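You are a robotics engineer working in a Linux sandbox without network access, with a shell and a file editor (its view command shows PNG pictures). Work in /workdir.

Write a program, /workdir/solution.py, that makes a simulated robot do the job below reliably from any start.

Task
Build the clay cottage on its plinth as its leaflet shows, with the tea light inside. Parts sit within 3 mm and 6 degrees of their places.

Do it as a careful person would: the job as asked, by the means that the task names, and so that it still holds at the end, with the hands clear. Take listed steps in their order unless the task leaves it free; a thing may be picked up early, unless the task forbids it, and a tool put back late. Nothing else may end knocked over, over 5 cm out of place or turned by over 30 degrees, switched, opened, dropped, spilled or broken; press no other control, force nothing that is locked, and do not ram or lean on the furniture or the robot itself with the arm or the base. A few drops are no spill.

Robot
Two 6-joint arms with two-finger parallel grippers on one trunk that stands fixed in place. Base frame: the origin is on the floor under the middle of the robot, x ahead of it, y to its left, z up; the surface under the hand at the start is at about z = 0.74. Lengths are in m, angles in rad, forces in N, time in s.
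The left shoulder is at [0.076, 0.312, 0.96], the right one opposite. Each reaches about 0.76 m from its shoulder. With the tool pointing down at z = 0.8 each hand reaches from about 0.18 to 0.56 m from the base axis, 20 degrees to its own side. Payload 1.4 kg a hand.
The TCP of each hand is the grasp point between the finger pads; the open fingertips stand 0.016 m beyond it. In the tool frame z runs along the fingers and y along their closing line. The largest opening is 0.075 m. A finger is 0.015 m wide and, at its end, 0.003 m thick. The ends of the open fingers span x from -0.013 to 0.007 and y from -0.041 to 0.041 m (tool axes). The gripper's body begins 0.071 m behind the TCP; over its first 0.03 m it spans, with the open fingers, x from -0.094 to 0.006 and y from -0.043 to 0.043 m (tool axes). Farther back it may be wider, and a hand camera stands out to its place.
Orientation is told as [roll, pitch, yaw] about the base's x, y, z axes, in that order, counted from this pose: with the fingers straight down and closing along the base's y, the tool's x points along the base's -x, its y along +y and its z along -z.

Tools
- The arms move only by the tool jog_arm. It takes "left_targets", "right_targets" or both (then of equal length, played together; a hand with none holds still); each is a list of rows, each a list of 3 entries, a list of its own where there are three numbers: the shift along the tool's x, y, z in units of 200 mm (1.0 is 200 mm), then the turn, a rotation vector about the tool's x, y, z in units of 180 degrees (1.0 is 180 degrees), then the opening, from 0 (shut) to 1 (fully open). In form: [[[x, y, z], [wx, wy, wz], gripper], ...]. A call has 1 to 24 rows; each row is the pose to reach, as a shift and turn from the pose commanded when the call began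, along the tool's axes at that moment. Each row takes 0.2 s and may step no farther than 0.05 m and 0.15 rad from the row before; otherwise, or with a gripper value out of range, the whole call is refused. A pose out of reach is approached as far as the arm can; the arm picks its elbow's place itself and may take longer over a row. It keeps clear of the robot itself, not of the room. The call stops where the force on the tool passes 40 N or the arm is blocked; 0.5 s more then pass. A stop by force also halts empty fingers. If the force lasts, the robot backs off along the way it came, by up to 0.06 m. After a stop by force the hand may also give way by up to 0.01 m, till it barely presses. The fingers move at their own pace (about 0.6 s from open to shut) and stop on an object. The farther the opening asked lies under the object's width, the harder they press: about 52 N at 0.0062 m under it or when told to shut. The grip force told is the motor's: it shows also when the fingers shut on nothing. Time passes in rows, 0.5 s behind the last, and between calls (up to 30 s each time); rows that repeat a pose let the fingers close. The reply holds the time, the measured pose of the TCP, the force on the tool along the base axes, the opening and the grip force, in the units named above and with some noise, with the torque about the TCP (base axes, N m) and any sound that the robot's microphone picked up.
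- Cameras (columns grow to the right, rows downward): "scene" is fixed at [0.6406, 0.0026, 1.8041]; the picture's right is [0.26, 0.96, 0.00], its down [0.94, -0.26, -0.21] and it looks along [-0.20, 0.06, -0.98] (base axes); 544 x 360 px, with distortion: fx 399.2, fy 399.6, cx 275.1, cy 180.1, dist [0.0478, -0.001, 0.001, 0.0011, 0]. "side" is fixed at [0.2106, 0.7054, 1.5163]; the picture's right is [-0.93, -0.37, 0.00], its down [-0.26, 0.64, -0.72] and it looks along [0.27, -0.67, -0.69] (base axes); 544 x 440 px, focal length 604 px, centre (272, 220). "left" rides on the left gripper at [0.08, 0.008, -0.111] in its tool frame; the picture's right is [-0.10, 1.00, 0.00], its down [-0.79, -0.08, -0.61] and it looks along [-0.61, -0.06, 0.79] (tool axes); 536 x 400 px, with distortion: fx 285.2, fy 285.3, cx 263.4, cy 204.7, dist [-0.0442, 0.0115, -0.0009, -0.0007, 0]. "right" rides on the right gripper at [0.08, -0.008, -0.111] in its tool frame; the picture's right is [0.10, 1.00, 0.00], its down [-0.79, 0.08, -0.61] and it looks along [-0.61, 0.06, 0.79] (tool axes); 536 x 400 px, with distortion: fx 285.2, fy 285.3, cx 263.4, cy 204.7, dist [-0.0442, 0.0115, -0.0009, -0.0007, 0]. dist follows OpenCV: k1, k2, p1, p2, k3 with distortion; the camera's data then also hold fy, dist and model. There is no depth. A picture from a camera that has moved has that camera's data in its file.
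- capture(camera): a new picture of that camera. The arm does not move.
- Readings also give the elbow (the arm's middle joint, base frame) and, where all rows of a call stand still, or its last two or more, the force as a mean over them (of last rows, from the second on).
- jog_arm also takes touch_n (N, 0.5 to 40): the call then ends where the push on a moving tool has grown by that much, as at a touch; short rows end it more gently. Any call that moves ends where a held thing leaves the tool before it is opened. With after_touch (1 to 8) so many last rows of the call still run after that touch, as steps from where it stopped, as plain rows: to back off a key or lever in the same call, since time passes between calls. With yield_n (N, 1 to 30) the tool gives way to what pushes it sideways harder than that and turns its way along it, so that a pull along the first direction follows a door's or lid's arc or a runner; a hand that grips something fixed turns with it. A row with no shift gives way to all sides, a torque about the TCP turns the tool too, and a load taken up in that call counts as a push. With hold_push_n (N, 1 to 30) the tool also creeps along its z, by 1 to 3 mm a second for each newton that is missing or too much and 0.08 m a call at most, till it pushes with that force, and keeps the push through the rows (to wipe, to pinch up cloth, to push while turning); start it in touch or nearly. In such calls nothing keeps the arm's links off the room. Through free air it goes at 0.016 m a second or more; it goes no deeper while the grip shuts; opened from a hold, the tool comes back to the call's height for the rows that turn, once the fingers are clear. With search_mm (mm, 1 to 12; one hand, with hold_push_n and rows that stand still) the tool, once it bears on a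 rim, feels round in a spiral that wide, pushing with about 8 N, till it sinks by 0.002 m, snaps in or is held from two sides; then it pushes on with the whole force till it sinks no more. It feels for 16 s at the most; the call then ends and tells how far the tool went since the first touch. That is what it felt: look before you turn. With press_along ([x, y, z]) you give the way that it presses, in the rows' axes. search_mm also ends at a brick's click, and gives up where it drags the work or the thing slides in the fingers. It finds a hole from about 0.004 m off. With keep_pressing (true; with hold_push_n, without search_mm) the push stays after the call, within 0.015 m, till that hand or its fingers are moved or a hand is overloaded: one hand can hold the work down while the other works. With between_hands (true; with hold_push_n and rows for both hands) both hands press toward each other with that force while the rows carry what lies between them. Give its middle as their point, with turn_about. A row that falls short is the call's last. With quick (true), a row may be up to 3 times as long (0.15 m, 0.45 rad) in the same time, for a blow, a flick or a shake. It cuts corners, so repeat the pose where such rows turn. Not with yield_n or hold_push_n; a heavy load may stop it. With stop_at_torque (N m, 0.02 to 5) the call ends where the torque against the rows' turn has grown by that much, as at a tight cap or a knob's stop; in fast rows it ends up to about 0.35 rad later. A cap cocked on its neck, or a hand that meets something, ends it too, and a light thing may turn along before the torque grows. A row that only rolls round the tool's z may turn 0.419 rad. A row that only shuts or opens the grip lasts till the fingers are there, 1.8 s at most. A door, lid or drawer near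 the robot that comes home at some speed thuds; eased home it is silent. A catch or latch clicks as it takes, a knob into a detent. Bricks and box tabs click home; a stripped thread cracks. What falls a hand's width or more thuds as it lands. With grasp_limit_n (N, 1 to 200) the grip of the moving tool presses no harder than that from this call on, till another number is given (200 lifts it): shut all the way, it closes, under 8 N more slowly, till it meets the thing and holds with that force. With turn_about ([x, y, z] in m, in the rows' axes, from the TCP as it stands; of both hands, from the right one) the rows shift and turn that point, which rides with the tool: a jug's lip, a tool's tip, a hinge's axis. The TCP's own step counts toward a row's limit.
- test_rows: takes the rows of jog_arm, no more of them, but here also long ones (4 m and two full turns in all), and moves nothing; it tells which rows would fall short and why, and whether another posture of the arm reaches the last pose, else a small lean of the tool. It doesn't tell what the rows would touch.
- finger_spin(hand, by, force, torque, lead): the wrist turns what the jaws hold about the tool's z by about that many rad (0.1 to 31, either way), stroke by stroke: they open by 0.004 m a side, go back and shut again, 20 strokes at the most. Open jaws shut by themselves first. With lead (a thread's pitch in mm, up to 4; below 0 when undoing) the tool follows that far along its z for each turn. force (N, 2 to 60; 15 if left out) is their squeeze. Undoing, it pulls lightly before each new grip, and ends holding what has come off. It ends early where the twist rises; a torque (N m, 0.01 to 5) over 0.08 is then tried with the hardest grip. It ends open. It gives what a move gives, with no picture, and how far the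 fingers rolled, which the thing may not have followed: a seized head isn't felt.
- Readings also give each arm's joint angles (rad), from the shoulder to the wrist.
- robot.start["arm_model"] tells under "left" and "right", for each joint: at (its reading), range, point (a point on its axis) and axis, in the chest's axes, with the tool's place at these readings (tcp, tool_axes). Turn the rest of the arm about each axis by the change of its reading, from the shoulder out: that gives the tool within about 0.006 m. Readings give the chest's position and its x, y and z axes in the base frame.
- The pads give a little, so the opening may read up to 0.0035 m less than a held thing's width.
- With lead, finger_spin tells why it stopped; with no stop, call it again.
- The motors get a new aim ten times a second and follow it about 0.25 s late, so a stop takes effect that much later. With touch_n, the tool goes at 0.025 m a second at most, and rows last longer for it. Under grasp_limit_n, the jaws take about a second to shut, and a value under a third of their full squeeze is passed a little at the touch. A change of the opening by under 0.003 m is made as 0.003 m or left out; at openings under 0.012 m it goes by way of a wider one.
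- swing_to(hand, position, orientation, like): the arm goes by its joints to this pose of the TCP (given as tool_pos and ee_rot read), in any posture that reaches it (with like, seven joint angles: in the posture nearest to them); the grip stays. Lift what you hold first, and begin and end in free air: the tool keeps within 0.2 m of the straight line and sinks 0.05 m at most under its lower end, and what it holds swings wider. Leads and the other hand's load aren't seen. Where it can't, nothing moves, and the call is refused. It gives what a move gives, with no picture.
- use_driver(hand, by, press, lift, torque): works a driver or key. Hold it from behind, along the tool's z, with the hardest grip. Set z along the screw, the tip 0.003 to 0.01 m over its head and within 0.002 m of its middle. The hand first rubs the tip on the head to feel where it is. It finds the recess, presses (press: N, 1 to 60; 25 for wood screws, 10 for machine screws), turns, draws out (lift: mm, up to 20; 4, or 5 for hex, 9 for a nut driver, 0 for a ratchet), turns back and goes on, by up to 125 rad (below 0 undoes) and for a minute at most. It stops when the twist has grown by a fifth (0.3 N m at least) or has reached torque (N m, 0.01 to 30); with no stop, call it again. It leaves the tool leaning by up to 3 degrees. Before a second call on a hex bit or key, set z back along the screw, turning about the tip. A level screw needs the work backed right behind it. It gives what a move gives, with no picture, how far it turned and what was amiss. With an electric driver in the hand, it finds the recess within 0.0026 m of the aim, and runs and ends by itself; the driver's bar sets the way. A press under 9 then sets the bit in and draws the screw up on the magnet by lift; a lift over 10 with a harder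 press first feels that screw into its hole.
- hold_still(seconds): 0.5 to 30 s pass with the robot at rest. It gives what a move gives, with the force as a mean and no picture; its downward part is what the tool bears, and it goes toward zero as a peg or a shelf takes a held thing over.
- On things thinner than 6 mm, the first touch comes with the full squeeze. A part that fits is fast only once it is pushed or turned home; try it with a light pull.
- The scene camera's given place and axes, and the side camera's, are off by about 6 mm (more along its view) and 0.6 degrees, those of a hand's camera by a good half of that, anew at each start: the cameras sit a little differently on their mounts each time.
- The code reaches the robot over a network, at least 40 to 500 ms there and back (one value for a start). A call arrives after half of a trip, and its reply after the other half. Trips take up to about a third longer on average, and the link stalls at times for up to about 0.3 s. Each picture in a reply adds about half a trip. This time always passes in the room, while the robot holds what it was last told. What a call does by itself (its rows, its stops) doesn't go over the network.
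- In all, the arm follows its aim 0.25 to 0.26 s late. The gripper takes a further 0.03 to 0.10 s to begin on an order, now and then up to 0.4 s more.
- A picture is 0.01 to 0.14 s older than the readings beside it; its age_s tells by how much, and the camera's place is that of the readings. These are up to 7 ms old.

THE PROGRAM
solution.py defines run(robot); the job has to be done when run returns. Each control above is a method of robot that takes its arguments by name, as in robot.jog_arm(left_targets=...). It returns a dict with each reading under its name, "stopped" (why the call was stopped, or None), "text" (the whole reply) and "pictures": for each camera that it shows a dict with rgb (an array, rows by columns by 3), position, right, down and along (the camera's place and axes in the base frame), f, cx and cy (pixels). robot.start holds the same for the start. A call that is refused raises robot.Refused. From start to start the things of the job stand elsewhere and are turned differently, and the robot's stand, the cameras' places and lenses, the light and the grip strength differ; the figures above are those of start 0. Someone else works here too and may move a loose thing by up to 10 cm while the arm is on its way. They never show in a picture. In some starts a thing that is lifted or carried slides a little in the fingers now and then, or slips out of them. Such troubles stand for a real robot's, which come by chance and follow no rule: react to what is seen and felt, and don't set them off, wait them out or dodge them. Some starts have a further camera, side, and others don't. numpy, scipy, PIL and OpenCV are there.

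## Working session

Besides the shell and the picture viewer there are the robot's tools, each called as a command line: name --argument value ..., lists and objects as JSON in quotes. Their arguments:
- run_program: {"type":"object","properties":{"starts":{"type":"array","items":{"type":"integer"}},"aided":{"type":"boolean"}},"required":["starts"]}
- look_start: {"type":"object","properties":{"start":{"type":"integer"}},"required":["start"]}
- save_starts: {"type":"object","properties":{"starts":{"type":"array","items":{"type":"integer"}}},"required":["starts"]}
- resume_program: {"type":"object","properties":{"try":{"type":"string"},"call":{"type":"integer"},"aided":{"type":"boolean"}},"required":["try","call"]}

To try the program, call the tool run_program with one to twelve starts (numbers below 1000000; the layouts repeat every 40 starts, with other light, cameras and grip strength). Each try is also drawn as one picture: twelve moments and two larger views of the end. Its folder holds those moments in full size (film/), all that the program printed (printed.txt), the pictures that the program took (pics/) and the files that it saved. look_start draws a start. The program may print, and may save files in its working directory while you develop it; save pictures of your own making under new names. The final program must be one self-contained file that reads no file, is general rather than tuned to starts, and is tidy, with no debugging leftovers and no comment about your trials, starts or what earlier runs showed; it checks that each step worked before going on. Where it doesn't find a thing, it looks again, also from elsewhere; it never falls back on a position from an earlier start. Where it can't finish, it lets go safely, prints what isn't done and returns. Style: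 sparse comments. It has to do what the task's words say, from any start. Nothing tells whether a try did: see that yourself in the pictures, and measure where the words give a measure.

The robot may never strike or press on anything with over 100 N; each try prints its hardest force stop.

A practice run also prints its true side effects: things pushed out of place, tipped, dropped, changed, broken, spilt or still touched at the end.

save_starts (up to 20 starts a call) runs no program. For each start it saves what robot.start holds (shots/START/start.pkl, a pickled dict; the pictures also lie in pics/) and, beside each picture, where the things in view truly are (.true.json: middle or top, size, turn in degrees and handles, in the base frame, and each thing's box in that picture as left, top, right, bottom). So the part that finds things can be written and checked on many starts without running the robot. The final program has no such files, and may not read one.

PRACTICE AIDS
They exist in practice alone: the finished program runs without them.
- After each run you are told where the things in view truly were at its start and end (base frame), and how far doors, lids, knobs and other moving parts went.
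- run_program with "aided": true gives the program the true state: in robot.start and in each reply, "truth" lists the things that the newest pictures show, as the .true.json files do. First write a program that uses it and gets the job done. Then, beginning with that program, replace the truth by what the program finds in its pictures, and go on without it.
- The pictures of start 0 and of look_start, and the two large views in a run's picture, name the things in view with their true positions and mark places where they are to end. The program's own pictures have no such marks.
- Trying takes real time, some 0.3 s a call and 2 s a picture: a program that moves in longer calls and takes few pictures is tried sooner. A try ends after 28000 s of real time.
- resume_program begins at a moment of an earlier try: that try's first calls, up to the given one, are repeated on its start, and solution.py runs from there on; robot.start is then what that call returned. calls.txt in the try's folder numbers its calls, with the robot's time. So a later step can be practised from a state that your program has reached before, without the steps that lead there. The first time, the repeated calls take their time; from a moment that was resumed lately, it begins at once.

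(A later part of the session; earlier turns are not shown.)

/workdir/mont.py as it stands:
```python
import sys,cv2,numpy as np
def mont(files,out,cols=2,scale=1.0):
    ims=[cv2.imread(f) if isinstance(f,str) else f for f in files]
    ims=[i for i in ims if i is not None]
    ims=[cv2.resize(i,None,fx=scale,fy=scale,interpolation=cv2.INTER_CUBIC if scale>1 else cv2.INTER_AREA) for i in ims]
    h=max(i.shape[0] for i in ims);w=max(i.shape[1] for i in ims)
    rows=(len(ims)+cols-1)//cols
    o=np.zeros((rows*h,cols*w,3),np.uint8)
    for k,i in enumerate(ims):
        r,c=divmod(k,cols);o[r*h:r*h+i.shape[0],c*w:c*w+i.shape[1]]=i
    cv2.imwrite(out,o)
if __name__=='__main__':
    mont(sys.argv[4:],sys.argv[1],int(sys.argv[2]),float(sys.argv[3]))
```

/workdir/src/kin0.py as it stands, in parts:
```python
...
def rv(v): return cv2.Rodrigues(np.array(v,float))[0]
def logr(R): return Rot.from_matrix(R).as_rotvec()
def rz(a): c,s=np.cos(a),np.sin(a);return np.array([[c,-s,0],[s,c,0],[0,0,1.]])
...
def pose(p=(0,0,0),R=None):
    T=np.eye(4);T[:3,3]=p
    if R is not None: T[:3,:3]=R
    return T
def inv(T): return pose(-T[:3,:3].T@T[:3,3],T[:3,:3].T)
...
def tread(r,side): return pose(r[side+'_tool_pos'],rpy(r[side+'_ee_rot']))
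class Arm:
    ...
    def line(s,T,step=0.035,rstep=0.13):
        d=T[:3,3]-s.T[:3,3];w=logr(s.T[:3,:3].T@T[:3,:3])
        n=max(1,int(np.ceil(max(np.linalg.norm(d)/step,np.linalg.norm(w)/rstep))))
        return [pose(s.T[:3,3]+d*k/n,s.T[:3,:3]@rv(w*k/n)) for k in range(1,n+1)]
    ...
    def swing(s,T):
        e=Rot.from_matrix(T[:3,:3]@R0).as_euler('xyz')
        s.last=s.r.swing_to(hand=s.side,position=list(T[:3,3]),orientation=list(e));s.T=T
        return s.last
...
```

View /workdir/v/a.png

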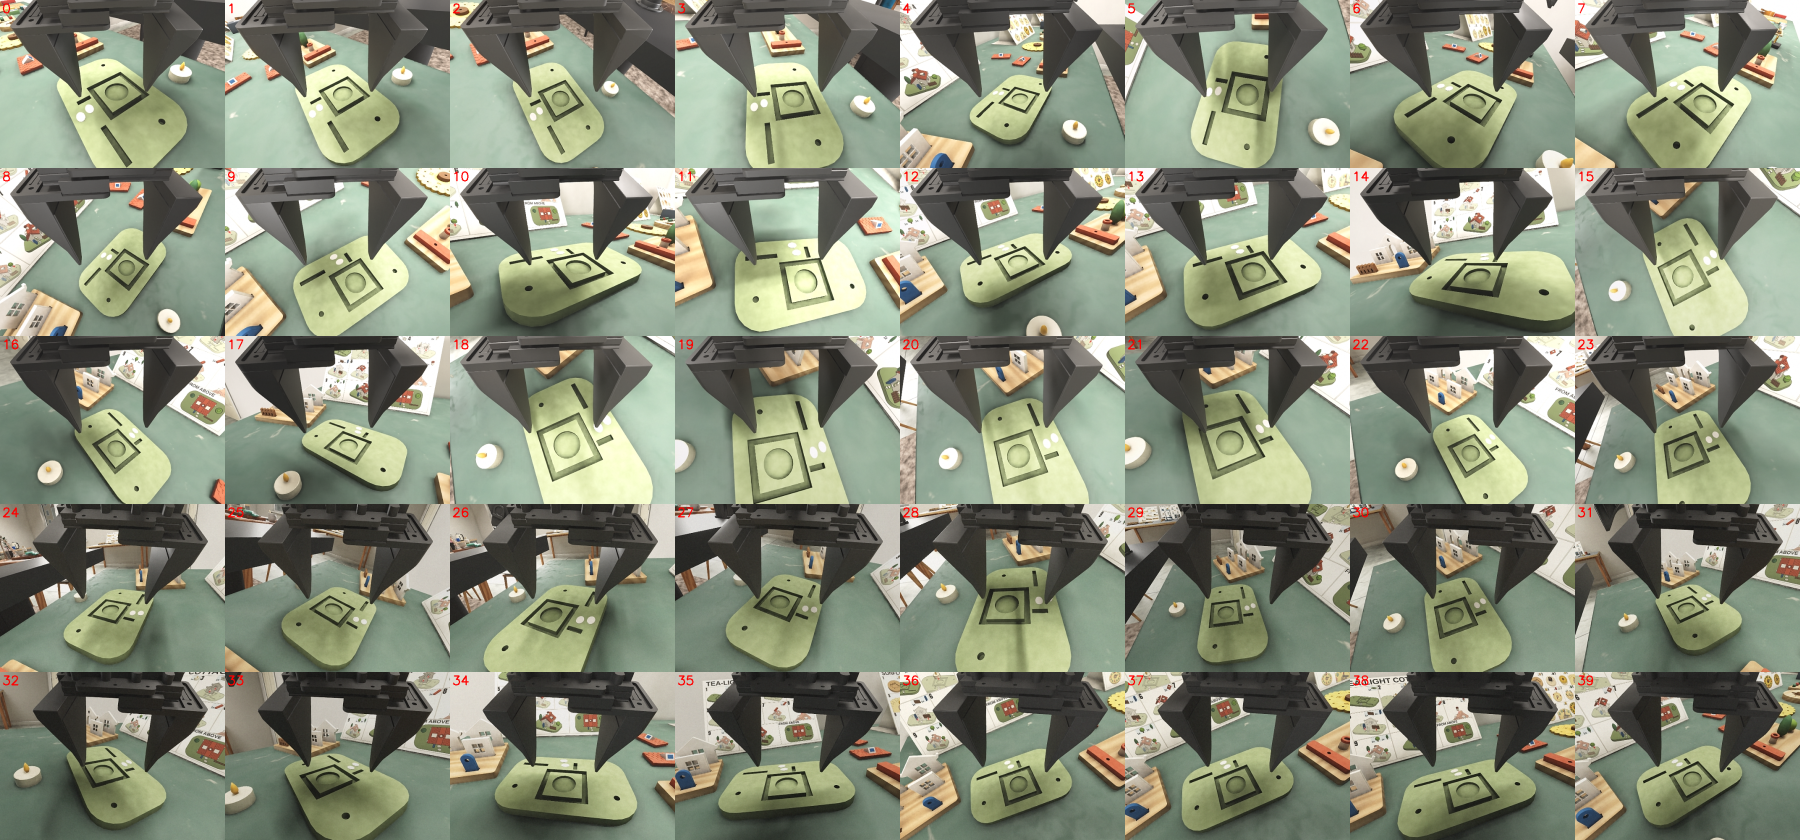

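View /workdir/v/b.png

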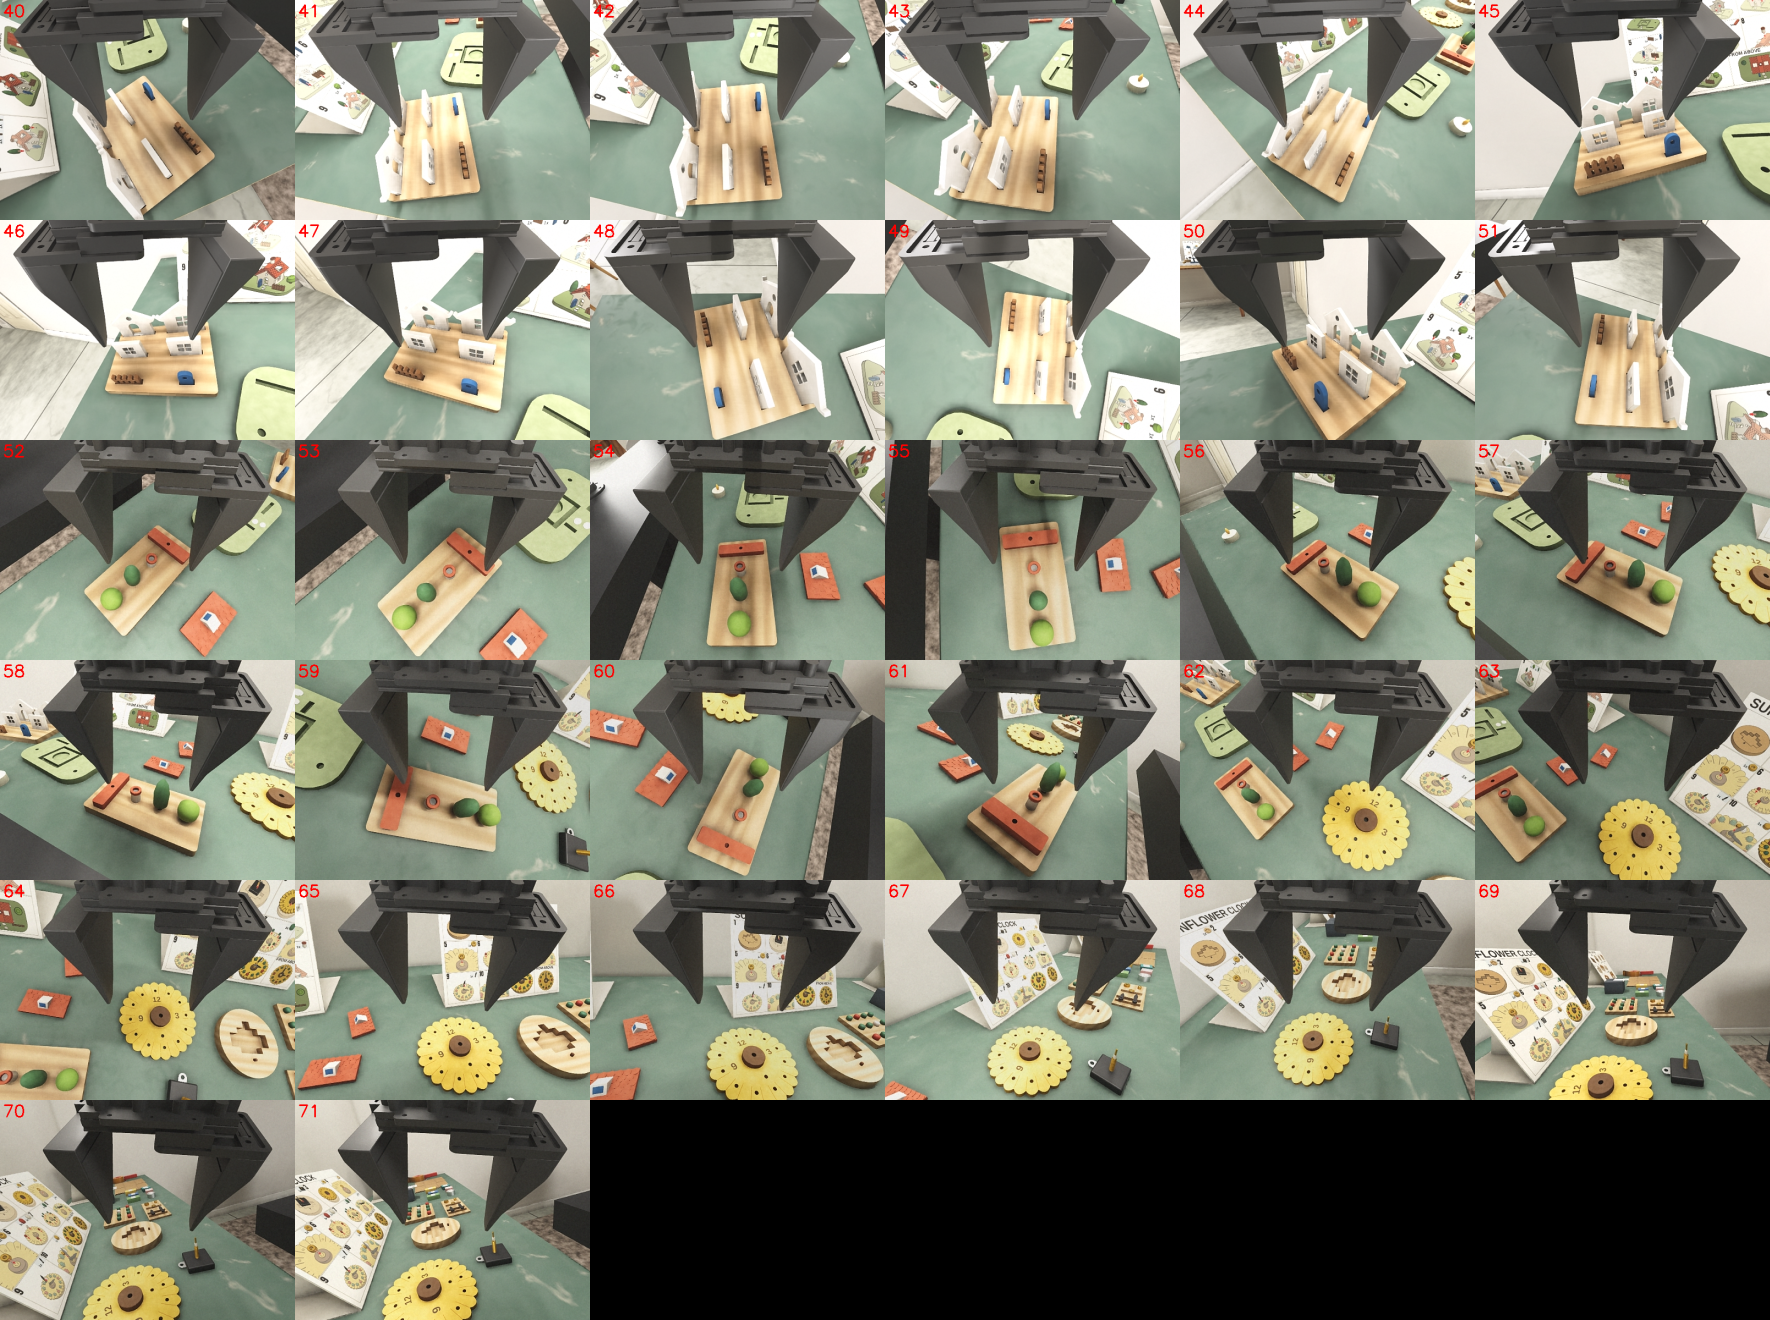

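```bash
cd /workdir; cat > dev0.py <<'E'
exec(open('/workdir/src/kin0.py').read())
from mont import mont
def campose(p):
    u,_,v=np.linalg.svd(np.c_[p['right'],p['down'],p['along']]);return pose(p['position'],u@v)
def proj(p,Xc):
    z=np.maximum(Xc[...,2],1e-3);x=Xc[...,0]/z;y=Xc[...,1]/z
    k1,k2,p1,p2,k3=p.get('dist',np.zeros(5));r=np.minimum(x*x+y*y,3);k=1+r*(k1+r*(k2+r*k3))
    return np.stack([p['f']*(x*k+2*p1*x*y+p2*(r+2*x*x))+p['cx'],p.get('fy',p['f'])*(y*k+p1*(r+2*y*y)+2*p2*x*y)+p['cy']],-1)
def app(T,X): return np.asarray(X,float)@T[:3,:3].T+T[:3,3]
def rect(p,Tco,x0,x1,y0,y1,res,z=0):
    X,Y=np.meshgrid(np.arange(x0,x1,res),np.arange(y1,y0,-res))
    uv=proj(p,app(Tco,np.stack([X,Y,0*X+z],-1))).astype(np.float32)
    return cv2.remap(p['rgb'][...,::-1],uv[...,0],uv[...,1],cv2.INTER_CUBIC)
def grid(im,x0,y1,res,step=0.01):
    h,w=im.shape[:2];o=im.copy()
    for k in range(int(np.ceil(x0/step)),int((x0+w*res)/step)+1):
        u=int(round((k*step-x0)/res));cv2.line(o,(u,0),(u,h),(255,0,255),1);cv2.putText(im,str(round(k*step*1000)),(u+2,12),0,0.4,(0,0,255),1)
    for k in range(int(np.ceil((y1-h*res)/step)),int(y1/step)+1):
        v=int(round((y1-k*step)/res));cv2.line(o,(0,v),(w,v),(255,0,255),1);cv2.putText(im,str(round(k*step*1000)),(2,v-2),0,0.4,(0,0,255),1)
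    return cv2.addWeighted(im,0.75,o,0.25,0)
E
python3 - <<'E'
exec(open('/workdir/dev0.py').read())
log=pickle.load(open('runs/006_start38/log.pkl','rb'))
P=pose((0.367,0.064,0.754),rz(np.radians(83)))
ims=[]
for i in [2,11,15,20,27,37]:
    p=log[i][4];ims.append(grid(rect(p,inv(campose(p))@P,-.13,.13,-.09,.09,0.0003),-.13,.09,0.0003))
mont(ims,'v/a.png',2,1)
for i,l in enumerate(log):
    if i>50:
        e=inv(l[2])@tread(l[3],l[1]);print(i,e[:3,3],logr(e[:3,:3]),l[3]['stopped'],[k for k in l[3]['text'].split('\n') if not k.startswith(('left_','right_','chest','t:'))])
E
```

```text
51 [-0.0003  0.0005  0.001 ] [-0.0049 -0.0088  0.0021] None ["left joints allow a turn about the tool's z of: [4.189, 0.0]"]
52 [ 0.0009 -0.0002  0.0003] [0.0047 0.0001 0.0122] None ["right joints allow a turn about the tool's z of: [4.014, -0.349]"]
53 [-0.0001  0.0014  0.0008] [-0.0008 -0.0085  0.0034] None ["right joints allow a turn about the tool's z of: [3.665, -0.524]"]
54 [ 0.0002  0.0006 -0.0005] [ 0.0084  0.0012 -0.004 ] None ["right joints allow a turn about the tool's z of: [3.316, -0.873]"]
55 [ 0.0009  0.001  -0.0002] [-0.0012 -0.006   0.0009] None ["right joints allow a turn about the tool's z of: [2.618, -1.571]"]
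56 [-0.0003 -0.0008  0.    ] [ 0.001   0.0064 -0.0078] None ["right joints allow a turn about the tool's z of: [2.618, -1.745]"]
57 [ 0.0029  0.0002 -0.0007] [-0.0069  0.0039  0.0013] None ["right joints allow a turn about the tool's z of: [2.094, -2.269]"]
58 [-0.0361  0.0021 -0.0051] [ 0.0619  0.2822 -0.0921] None ["right hand out of reach, approached as far as the arm can: row 6 (row 6: the arm would meet the robot's body; short by 0.005 m and 0.035 rad)", "right joints allow a turn about the tool's z of: [2.094, 0.0]"]
59 [-0.0206  0.0132  0.0025] [ 0.1754  0.2129 -0.1054] None ["right joints allow a turn about the tool's z of: [1.396, -2.618]"]
60 [0.0061 0.0348 0.0104] [ 0.2855 -0.1047  0.0406] None ["right joints allow a turn about the tool's z of: [0.524, -3.665]"]
61 [0.0046 0.019  0.0092] [ 0.2607 -0.0601 -0.1412] None ["right joints allow a turn about the tool's z of: [0.175, -4.014]"]
62 [ 0.0722  0.1702 -0.1421] [0.1964 0.1658 1.4912] None ['right hand out of reach, approached as far as the arm can: row 6 (row 6: joint 4 at its end (1 is at the shoulder); short by 0.008 m and 0.052 rad)', "right joints allow a turn about the tool's z of: [0.175, -1.222]"]
63 [ 0.0106  0.1162 -0.1787] [0.5866 0.4952 1.2917] None ["right joints allow a turn about the tool's z of: [2.793, -1.396]"]
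64 [ 0.1991 -0.0533 -0.1015] [0.0004 0.1133 1.0979] None ['right hand out of reach, approached as far as the arm can: row 13 (row 13: joint 4 at its end (1 is at the shoulder); short by 0.006 m and 0.087 rad)', "right joints allow a turn about the tool's z of: [2.094, -2.094]"]
65 [ 0.1077 -0.0518 -0.1774] [ 0.4692 -0.1529  0.9792] None ["right joints allow a turn about the tool's z of: [1.92, -2.443]"]
66 [ 0.058  -0.0972 -0.1711] [ 0.5995 -0.0578  0.9242] None ["right joints allow a turn about the tool's z of: [1.571, -2.618]"]
67 [ 0.0046 -0.1052 -0.1606] [ 0.4702 -0.3133  0.9469] None ["right joints allow a turn about the tool's z of: [1.047, -3.316]"]
68 [-0.0063 -0.1338 -0.155 ] [ 0.1526 -0.3439  1.0311] None ["right joints allow a turn about the tool's z of: [0.698, -3.491]"]
69 [-0.1114 -0.1385 -0.112 ] [ 0.5811 -0.323   0.8819] None ["right joints allow a turn about the tool's z of: [0.175, -4.014]"]
70 [-0.1741 -0.0243 -0.0969] [-0.075  -0.4692  0.3126] None ['right hand out of reach, approached as far as the arm can: row 6 (row 6: joint 6 at its end (1 is at the shoulder); short by 0.002 m and 0.087 rad)', "right joints allow a turn about the tool's z of: [0.0, -4.189]"]
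71 [-0.1781 -0.0195 -0.0915] [-0.0655 -0.4672  0.3063] None ["right joints allow a turn about the tool's z of: [0.0, -4.363]"]
```

View /workdir/v/a.png

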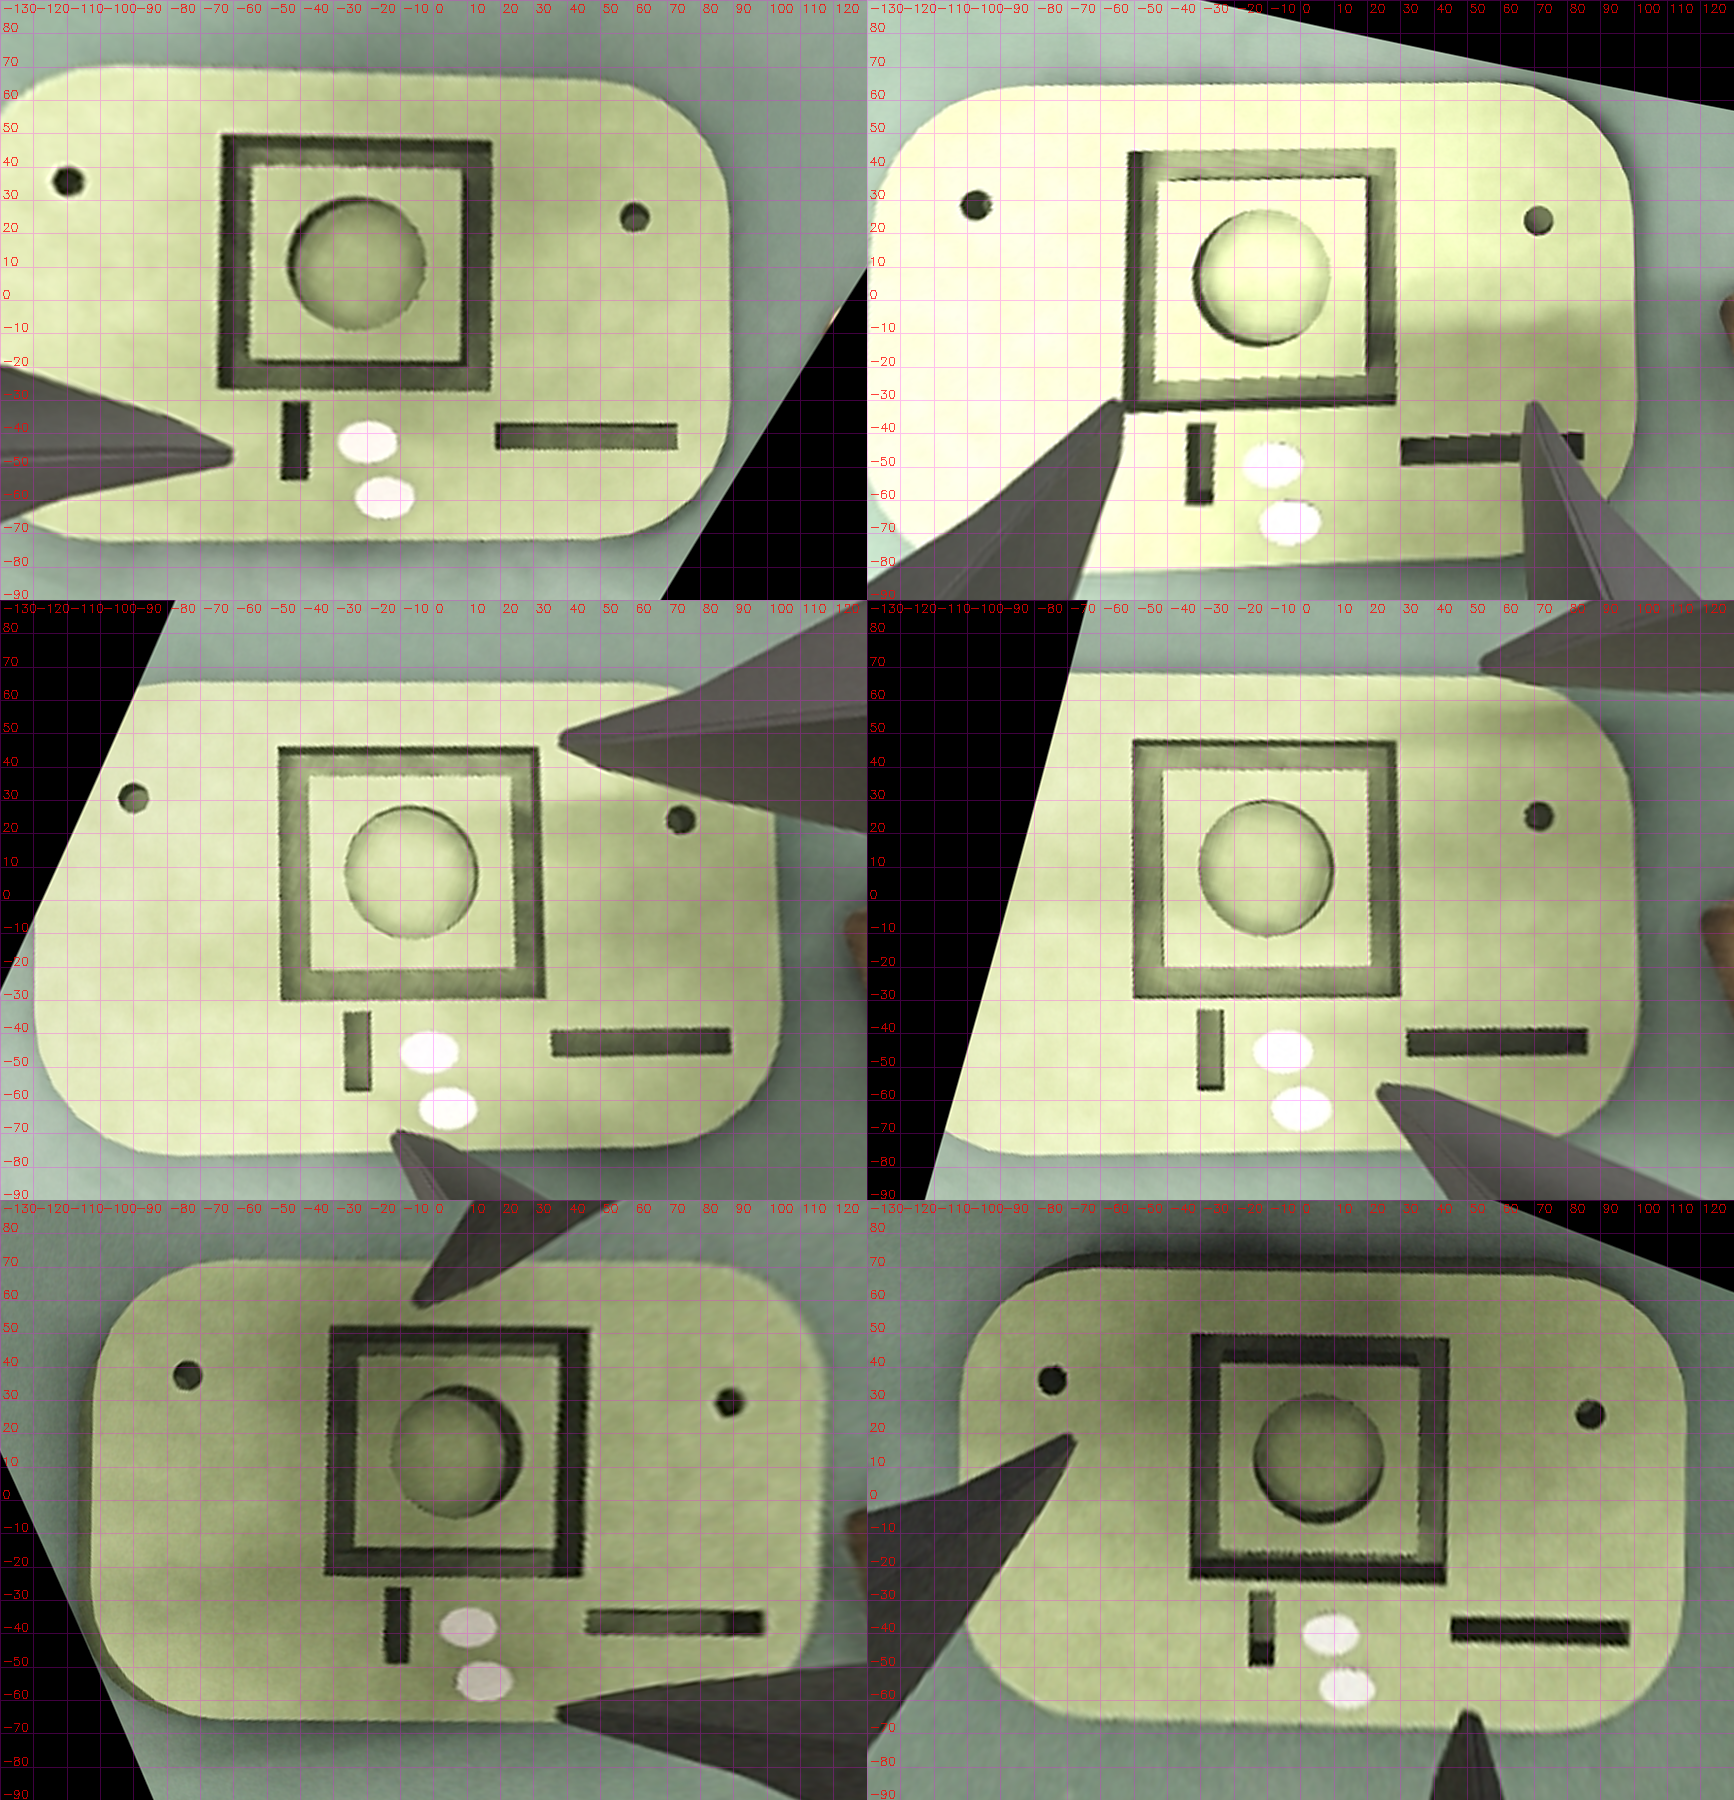

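```bash
cd /workdir; cat > src/geo.py <<'E'


# ---------------------------------------------------------------- solids and drawing

class Model:
    """Flat-faced solids, with sample points along their edges."""

    def __init__(self):
        self.verts, self.faces, self.mats = [], [], []

    def _ring(self, pts, T):
        first = len(self.verts)
        self.verts += list(pts if T is None else app(T, pts))
        return list(range(first, first + len(pts)))

    def _face(self, loops, mat):
        self.faces.append(loops)
        self.mats.append(mat)

    def _band(self, low, high, mat):
        for i in range(len(low)):
            j = (i + 1) % len(low)
            self._face([[low[i], low[j], high[j], high[i]]], mat)

    def _level(self, poly, z, T):
        poly = np.array(poly, float)
        if np.sum(poly[:, 0] * np.roll(poly[:, 1], -1) - poly[:, 1] * np.roll(poly[:, 0], -1)) < 0:
            poly = poly[::-1]
        return self._ring(np.c_[poly, np.full(len(poly), z)] * MM, T)

    def _top(self, ring, z, pockets, mat, T):
        loops = [ring]
        for poly, depth, *island in pockets:
            rim, floor = self._level(poly, z, T), self._level(poly, z - depth, T)
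            self._band(floor[::-1], rim[::-1], mat)
            loops.append(rim[::-1])
            if island:
                foot, head = self._level(island[0], z - depth, T), self._level(island[0], z, T)
                self._band(foot, head, mat)
                self._face([floor, foot[::-1]], mat)
                self._top(head, z, island[1], mat, T)
            else:
                self._face([floor], mat)
        self._face(loops, mat)
        return loops

    def prism(self, poly, z0, z1, mat, holes=(), pockets=(), T=None):
        low, high = self._level(poly, z0, T), self._level(poly, z1, T)
        self._band(low, high, mat)
        bottom, top = [low[::-1]], self._top(high, z1, pockets, mat, T)
        for hole in holes:
            a, b = self._level(hole, z0, T), self._level(hole, z1, T)
            self._band(a[::-1], b[::-1], mat)
            bottom.append(a)
            top.append(b[::-1])
        self._face(bottom, mat)
        return self

    def lathe(self, profile, mat, sides=20):
        rings = [self._level(circle(0, 0, r, sides), z, None) for r, z in profile]
        for low, high in zip(rings, rings[1:]):
            self._band(low, high, mat)
        self._face([rings[0][::-1]], mat)
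        self._face([rings[-1]], mat)
        return self

    def hull(self, pts, mat):
        index = self._ring(np.array(pts, float) * MM, None)
        hull = ConvexHull(pts)
        for tri, plane in zip(hull.simplices, hull.equations):
            a, b, c = np.array(pts, float)[tri]
            self._face([[index[i] for i in (tri if np.cross(b - a, c - a) @ plane[:3] > 0 else tri[::-1])]], mat)
        return self

    def done(self, spacing=2.0):
        V = self.verts = np.array(self.verts)
        self.mats = np.array(self.mats)
        normals = np.array([np.cross(V[f[0]], np.roll(V[f[0]], -1, 0)).sum(0) for f in self.faces])
        self.normals = normals / np.linalg.norm(normals, axis=1)[:, None].clip(1e-15)
        self.anchor = np.array([f[0][0] for f in self.faces])
        owner = {(a, b): k for k, f in enumerate(self.faces) for loop in f for a, b in zip(loop, loop[1:] + loop[:1])}
        rows = []
        for (a, b), k in owner.items():
            if a < b and self.normals[k] @ self.normals[owner[b, a]] < 0.9999:
                n = max(1, round(np.linalg.norm(V[b] - V[a]) / (spacing * MM)))
                rows += [(a, b, k, owner[b, a], (i + 0.5) / n) for i in range(n)]
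        rows = np.array(rows)
        self.ends, self.sides, self.share = rows[:, :2].astype(int), rows[:, 2:4].astype(int), rows[:, 4:]
        along = V[self.ends[:, 1]] - V[self.ends[:, 0]]
        self.points = V[self.ends[:, 0]] + self.share * along
        self.tangents = along / np.linalg.norm(along, axis=1)[:, None].clip(1e-12)
        self.sharp = (self.normals[self.sides[:, 0]] * self.normals[self.sides[:, 1]]).sum(1) < 0.75
        return self


def circle(x, y, r, sides=20, ry=None):
    a = np.arange(sides) * 2 * np.pi / sides
    return np.c_[x + r * np.cos(a), y + (ry or r) * np.sin(a)]


def box(x0, x1, y0, y1):
    return [(x0, y0), (x1, y0), (x1, y1), (x0, y1)]


def rounded(hx, hy, r, steps=6):
    return [(sx * (hx - r) + r * np.cos(a), sy * (hy - r) + r * np.sin(a))
            for k, (sx, sy) in enumerate([(1, 1), (-1, 1), (-1, -1), (1, -1)])
            for a in np.linspace(k, k + 1, steps + 1) * np.pi / 2]


def mirrored(half):
    return list(half) + [(-x, y) for x, y in half[::-1] if x > 0]


class Lens:
    """A camera's optics. Pixels are those of the ideal pinhole unless `bend` is applied."""

    def __init__(self, pic):
        self.f = np.array([pic['f'], pic.get('fy', pic['f'])], float)
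        self.c = np.array([pic['cx'], pic['cy']], float)
        self.dist = np.array(pic.get('dist', np.zeros(5)), float)
        self.h, self.w = pic['rgb'].shape[:2]

    def pixel(self, X):
        return X[..., :2] / X[..., 2:].clip(1e-3) * self.f + self.c

    def bend(self, uv):
        k1, k2, p1, p2, k3 = self.dist
        x, y = np.moveaxis((uv - self.c) / self.f, -1, 0)
        r = np.minimum(x * x + y * y, 2.5)
        k = 1 + r * (k1 + r * (k2 + r * k3))
        xy = np.stack([x * k + 2 * p1 * x * y + p2 * (r + 2 * x * x), y * k + p1 * (r + 2 * y * y) + 2 * p2 * x * y], -1)
        return xy * self.f + self.c + PIXEL_SHIFT

    def inside(self, uv, margin):
        return (uv[..., 0] > margin) & (uv[..., 0] < self.w - 1 - margin) & (uv[..., 1] > margin) & (uv[..., 1] < self.h - 1 - margin)

    def sample(self, image, uv):
        at = self.bend(uv).astype(np.float32)
        return cv2.remap(image, at[..., 0], at[..., 1], cv2.INTER_LINEAR, borderMode=cv2.BORDER_REPLICATE)


def clip_near(P, near=0.012):
    out = []
    for a, b in zip(P, np.roll(P, -1, 0)):
        if a[2] >= near:
            out.append(a)
        if (a[2] >= near) != (b[2] >= near):
            out.append(a + (b - a) * (near - a[2]) / (b[2] - a[2]))
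    return np.array(out).reshape(-1, 3)


def draw(lens, items):
    """Inverse depth, item number and face number per pixel, for (model, pose in the camera) items."""
    near = np.zeros((lens.h, lens.w), np.float32)
    item = np.full((lens.h, lens.w), -1, np.int16)
    face = np.zeros((lens.h, lens.w), np.int16)
    xs = ((np.arange(lens.w) - lens.c[0]) / lens.f[0]).astype(np.float32)
    ys = ((np.arange(lens.h) - lens.c[1]) / lens.f[1]).astype(np.float32)[:, None]
    for k, (model, T) in enumerate(items):
        V = app(T, model.verts)
        uv = lens.pixel(V)
        whole = V[:, 2].min() > 0.012
        if V[:, 2].max() < 0.012 or (whole and ((uv.max(0) < 0).any() or (uv.min(0) > (lens.w, lens.h)).any())):
            continue
        N = model.normals @ T[:3, :3].T
        offset = (N * V[model.anchor]).sum(1)
        for j in np.flatnonzero(offset < -1e-6):
            loops = [uv[loop] if whole else lens.pixel(clip_near(V[loop])) for loop in model.faces[j]]
            if len(loops[0]) < 3:
                continue
            lo, hi = loops[0].min(0), loops[0].max(0)
            x0, y0 = max(int(lo[0]), 0), max(int(lo[1]), 0)
            x1, y1 = min(int(hi[0]) + 2, lens.w), min(int(hi[1]) + 2, lens.h)
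            if x1 <= x0 or y1 <= y0:
                continue
            mask = np.zeros((y1 - y0, x1 - x0), np.uint8)
            cv2.fillPoly(mask, [np.int32((p - (x0, y0)) * 16) for p in loops if len(p) > 2], 1, shift=4)
            a, b, c = np.float32(N[j] / offset[j])
            closest = 1 / max(V[model.faces[j][0], 2].min(), 0.012)
            here = np.minimum(a * xs[x0:x1] + b * ys[y0:y1] + c, closest)
            win = np.s_[y0:y1, x0:x1]
            hit = (mask > 0) & (here > near[win])
            near[win][hit] = here[hit]
            item[win][hit] = k
            face[win][hit] = j
    return near, item, face
E
cat > dev1.py <<'E'
exec(open('/workdir/dev0.py').read())
from scipy.spatial import ConvexHull
from scipy.ndimage import gaussian_filter1d
MM=1e-3;PIXEL_SHIFT=0.0
exec(open('/workdir/src/geo.py').read())
def vis(lens,items,k,buf=None,tol=0.002):
    near,item,face=buf or draw(lens,items)
    m,T=items[k];X=app(T,m.points);N=m.normals@T[:3,:3].T
    fr=np.stack([(N[m.sides[:,i]]*X).sum(1)<0 for i in (0,1)],1)
    uv=lens.pixel(X);t=lens.pixel(X+1e-4*m.tangents@T[:3,:3].T)-uv;L=np.linalg.norm(t,axis=1);t/=L[:,None].clip(1e-9)
    ok=((fr[:,0]!=fr[:,1])|(fr.all(1)&m.sharp))&lens.inside(uv,4)&(X[:,2]>0.02)&(L>0.2e-4*lens.f[0]/X[:,2])
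    i=np.flatnonzero(ok);n=np.c_[t[i,1],-t[i,0]]
    far=cv2.erode(near,np.ones((3,3)))
    px=np.round(uv[i]).astype(int);ok=far[px[:,1],px[:,0]]<1/(X[i,2]-tol)
    return i[ok],uv[i][ok],n[ok],fr[i][ok]
def profiles(lens,img,uv,n,R,w=1.5):
    s=np.arange(-R,R+0.01,0.5);t=np.c_[-n[:,1],n[:,0]]
    return s,np.mean([lens.sample(img,uv[:,None]+s[None,:,None]*n[:,None]+o*t[:,None]) for o in (-w,-w/2,0,w/2,w)],0)
def cands(s,P,K=4):
    G=gaussian_filter1d(P,1.3,axis=1,order=1)*2;M=np.linalg.norm(G,axis=2)
    pk=np.zeros_like(M);pk[:,3:-3]=M[:,3:-3]*((M[:,3:-3]>M[:,2:-4])&(M[:,3:-3]>=M[:,4:-2]))
    j=np.argsort(-pk,1)[:,:K].clip(1,len(s)-2);r=np.arange(len(M))[:,None]
    a,b,c=M[r,j-1],M[r,j],M[r,j+1]
    d=s[j]+0.5*(0.5*(a-c)/np.minimum(a-2*b+c,-1e-6)).clip(-1,1)
    return d,pk[r,j],G[r,j],P[r,(j-5).clip(0)],P[r,(j+5).clip(0,len(s)-1)]
def jpose(lens,X,n):
    g=np.c_[n*lens.f/X[:,2:],-(n*lens.f*X[:,:2]).sum(1)/X[:,2]**2]
    return g,np.c_[g,np.cross(X,g)]
def se3(x): return pose(x[:3],rv(x[3:]))
def overlay(p,items,scale=2,col=(0,0,255),crop=None,flip=True):
    lens=Lens(p);im=cv2.resize(p['rgb'][...,::-1],None,fx=scale,fy=scale,interpolation=cv2.INTER_CUBIC);buf=draw(lens,items)
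    for k in range(len(items)):
        i,uv,n,fr=vis(lens,items,k,buf)
        for u in lens.bend(uv): cv2.circle(im,tuple(np.int32(((u+0.5)*scale-0.5)*16)),14,col,-1,cv2.LINE_AA,4)
    if crop is not None:
        c=lens.bend(lens.pixel(np.array(crop[0])));r=crop[1]
        im=cv2.getRectSubPix(im,(int(2*r*scale),int(2*r*scale)),tuple((c*scale).astype(float)))
    return im[::-1,::-1].copy() if flip else im
E
cat > fitpl.py <<'E'
exec(open('/workdir/dev1.py').read())
par=dict(hx=107.5,hy=68,r=38,gx=38,gy0=-26,gy1=46,ix=30,iy0=-18,iy1=38,wr=19.5,wy=10,dx0=-19.5,dx1=-12,dy0=-52,dy1=-29,fx0=40,fx1=92,fy0=-42.5,fy1=-35,ax=-80,ay=32,bx=80,by=24,hr=4.2,s1x=2,s1y=-41,s2x=7,s2y=-57,sa=8.5,sb=6,gd=8,wd=4,sd=8,h=14)
def plinth(P,done=True):
    g=type('P',(),P);m=Model()
    m.prism(rounded(g.hx,g.hy,g.r),-g.h,0,1,pockets=[(box(-g.gx,g.gx,g.gy0,g.gy1),g.gd,box(-g.ix,g.ix,g.iy0,g.iy1),[(circle(0,g.wy,g.wr,32),g.wd)]),(box(g.dx0,g.dx1,g.dy0,g.dy1),g.sd),(box(g.fx0,g.fx1,g.fy0,g.fy1),g.sd),(circle(g.ax,g.ay,g.hr,14),10),(circle(g.bx,g.by,g.hr,14),10)])
    m.prism(circle(g.s1x,g.s1y,g.sa,20,g.sb),-0.1,0.1,2);m.prism(circle(g.s2x,g.s2y,g.sa,20,g.sb),-0.1,0.1,2)
    return m.done() if done else m
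def meas(p,m,T,R,toponly=True):
    lens=Lens(p);img=p['rgb'].astype(np.float32)
    i,uv,n,fr=vis(lens,[(m,T)],0)
    top=np.abs(m.points[i,2]-0.0001)<0.00015
    k=top|(not toponly)&(m.points[i,2]<-0.001)
    i,uv,n,top=i[k],uv[k],n[k],top[k]
    s,P=profiles(lens,img,uv,n,R);d,w,G,A,B=cands(s,P,6)
    def dark(c): return (np.abs(c[...,1]-c[...,2])<0.12*c[...,1])&(c[...,1]<c[...,0]*1.08)&(c[...,1]<130)
    w=np.minimum(w/12,1)*(w>3)*~(dark(A)|dark(B))
    sg=np.where(m.normals[m.sides[i,0],2]>0.9,1,-1)[:,None]
    pol=(G[...,0]*sg>0)|~top[:,None]
    return i,uv,n,d,w*np.where(pol,1,0.02)
def solve(p,m,T,ms,sigs,T0=None):
    lens=Lens(p);i,uv,n,d,w=ms
    for sg in sigs:
        X=app(T,m.points[i]);e=d-((lens.pixel(X)-uv)*n).sum(1)[:,None]
        k=w*np.exp(-0.5*(e/sg)**2);k/=k.sum(1,keepdims=True)+0.1
        W=k.sum(1);r=(k*e).sum(1)/W.clip(1e-9);g,J=jpose(lens,X,n)
        H=J.T@(J*W[:,None])/sg**2/10+np.diag([1/.01**2]*3+[1/.05**2]*3)
        T=se3(np.linalg.solve(H,J.T@(W*r)/sg**2/10))@T
    return T,W,r,g,J
def coarse(p,m,T):
    lens=Lens(p);i,uv,n,d,w=meas(p,m,T,45);best=[]
    for dx in range(-40,41,2):
        for dy in range(-40,41,2):
            e=d-(n@[dx,dy])[:,None];best.append(((w*np.exp(-0.5*(e/2.5)**2)).max(1).sum(),dx,dy))
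    _,dx,dy=max(best);return pose(R=rv([-dy/300,dx/300,0]))@T
if __name__=='__main__':
    log=pickle.load(open('runs/006_start38/log.pkl','rb'))[:40]
    P=pose((0.367,0.064,0.754),rz(np.radians(83)));m=plinth(par)
    Ts=[]
    for l in log:
        p=l[4];T=coarse(p,m,inv(campose(p))@P)
        for R,sg in [(16,[6,5,4,4,3,3]),(10,[3,2,2,2,1.5,1.5]),(5,[1.5,1,1,1])]:
            T,W,r,*_=solve(p,m,T,meas(p,m,T,R),sg)
        Ts.append(T)
    free=[k for k in par if k not in('hx',)]
    for it in range(5):
        m=plinth(par);dV=[]
        for k in free:
            V=np.array(plinth({**par,k:par[k]+0.01},False).verts);D=(V-m.verts)/0.01
            dV.append(D[m.ends[:,0]]*(1-m.share)+D[m.ends[:,1]]*m.share)
        dV=np.array(dV);H=np.eye(len(free))*1.0;b=np.zeros(len(free));st=[]
        for j,l in enumerate(log):
            p=l[4];ms=meas(p,m,Ts[j],4,toponly=it<2)
            Ts[j],W,r,g,J=solve(p,m,Ts[j],ms,[1,0.8,0.7,0.7] if it>1 else [1.5,1.5,1.2])
            A=np.einsum('knc,nc->nk',dV[:,ms[0]],g@Ts[j][:3,:3]);sw=np.sqrt(W)[:,None]
            A=A*sw;Jw=J*sw;A-=Jw@np.linalg.lstsq(Jw,A,rcond=None)[0]
            H+=A.T@A;b+=A.T@(r*sw[:,0]);st.append((W.mean(),np.sqrt((W*r*r).sum()/W.sum())))
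        x=np.linalg.solve(H,b)
        for k,v in zip(free,x): par[k]+=v
        print(np.mean(st,0),{k:round(float(v),2) for k,v in par.items()})
    print(np.array(st).T.round(2))
    pickle.dump((par,Ts),open('plfit.pkl','wb'))
    mont([overlay(log[j][4],[(m,Ts[j])],1.6) for j in (2,11,14,20,27,37)],'v/a.png',2)
E
time python3 fitpl.py
```

```text
[0.8247 0.8142] {'hx': 107.5, 'hy': 67.74, 'r': 39.7, 'gx': 38.21, 'gy0': -25.04, 'gy1': 47.62, 'ix': 29.5, 'iy0': -16.41, 'iy1': 39.8, 'wr': 19.57, 'wy': 11.76, 'dx0': -20.17, 'dx1': -12.63, 'dy0': -50.76, 'dy1': -28.23, 'fx0': 39.44, 'fx1': 91.89, 'fy0': -41.85, 'fy1': -34.18, 'ax': -79.67, 'ay': 33.66, 'bx': 79.69, 'by': 26.17, 'hr': 4.11, 's1x': 3.82, 's1y': -40.22, 's2x': 8.78, 's2y': -56.14, 'sa': 8.25, 'sb': 5.8, 'gd': 8.0, 'wd': 4.0, 'sd': 8.0, 'h': 14.0}
[0.8648 0.3474] {'hx': 107.5, 'hy': 67.69, 'r': 39.83, 'gx': 38.21, 'gy0': -24.93, 'gy1': 48.6, 'ix': 29.48, 'iy0': -16.23, 'iy1': 39.96, 'wr': 19.58, 'wy': 11.89, 'dx0': -20.31, 'dx1': -12.63, 'dy0': -50.63, 'dy1': -28.11, 'fx0': 39.42, 'fx1': 91.91, 'fy0': -41.73, 'fy1': -34.05, 'ax': -79.62, 'ay': 33.82, 'bx': 79.63, 'by': 26.74, 'hr': 4.28, 's1x': 3.96, 's1y': -40.1, 's2x': 8.91, 's2y': -55.99, 'sa': 8.16, 'sb': 5.95, 'gd': 8.0, 'wd': 4.0, 'sd': 8.0, 'h': 14.0}
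[0.8523 0.2726] {'hx': 107.5, 'hy': 67.69, 'r': 39.9, 'gx': 38.2, 'gy0': -24.88, 'gy1': 48.74, 'ix': 29.46, 'iy0': -16.21, 'iy1': 39.98, 'wr': 19.57, 'wy': 11.93, 'dx0': -20.32, 'dx1': -12.62, 'dy0': -50.62, 'dy1': -28.06, 'fx0': 39.41, 'fx1': 92.0, 'fy0': -41.67, 'fy1': -34.01, 'ax': -79.63, 'ay': 33.8, 'bx': 79.63, 'by': 26.82, 'hr': 4.32, 's1x': 3.99, 's1y': -40.08, 's2x': 8.94, 's2y': -56.0, 'sa': 8.21, 'sb': 5.96, 'gd': 8.05, 'wd': 4.88, 'sd': 8.12, 'h': 13.99}
[0.8538 0.2576] {'hx': 107.5, 'hy': 67.68, 'r': 39.92, 'gx': 38.19, 'gy0': -24.86, 'gy1': 48.74, 'ix': 29.45, 'iy0': -16.19, 'iy1': 39.98, 'wr': 19.56, 'wy': 11.94, 'dx0': -20.29, 'dx1': -12.63, 'dy0': -50.56, 'dy1': -28.1, 'fx0': 39.46, 'fx1': 91.96, 'fy0': -41.65, 'fy1': -34.02, 'ax': -79.62, 'ay': 33.79, 'bx': 79.62, 'by': 26.84, 'hr': 4.34, 's1x': 4.0, 's1y': -40.08, 's2x': 8.95, 's2y': -55.99, 'sa': 8.21, 'sb': 5.96, 'gd': 8.06, 'wd': 5.01, 'sd': 8.13, 'h': 13.98}
[0.854  0.2563] {'hx': 107.5, 'hy': 67.68, 'r': 39.92, 'gx': 38.19, 'gy0': -24.86, 'gy1': 48.75, 'ix': 29.44, 'iy0': -16.19, 'iy1': 39.98, 'wr': 19.55, 'wy': 11.94, 'dx0': -20.28, 'dx1': -12.62, 'dy0': -50.55, 'dy1': -28.11, 'fx0': 39.47, 'fx1': 91.97, 'fy0': -41.65, 'fy1': -34.02, 'ax': -79.62, 'ay': 33.8, 'bx': 79.63, 'by': 26.85, 'hr': 4.34, 's1x': 4.0, 's1y': -40.08, 's2x': 8.95, 's2y': -55.99, 'sa': 8.22, 'sb': 5.96, 'gd': 8.07, 'wd': 5.02, 'sd': 8.16, 'h': 13.99}
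[[0.85 0.86 0.88 0.85 0.84 0.8  0.86 0.86 0.85 0.87 0.83 0.85 0.83 0.81 0.82 0.87 0.86 0.89 0.83 0.86 0.87 0.84 0.88 0.89 0.88 0.89 0.87 0.85 0.82 0.88 0.87 0.87 0.83
  0.83 0.83 0.85 0.87 0.85 0.84 0.86]
 [0.27 0.24 0.22 0.3  0.36 0.27 0.28 0.23 0.27 0.23 0.26 0.22 0.25 0.33 0.29 0.24 0.25 0.21 0.24 0.21 0.27 0.22 0.22 0.29 0.23 0.25 0.25 0.25 0.25 0.25 0.27 0.25 0.29
  0.27 0.24 0.24 0.27 0.26 0.24 0.27]]
real	0m16.522s
user	0m19.938s
sys	0m0.605s
```

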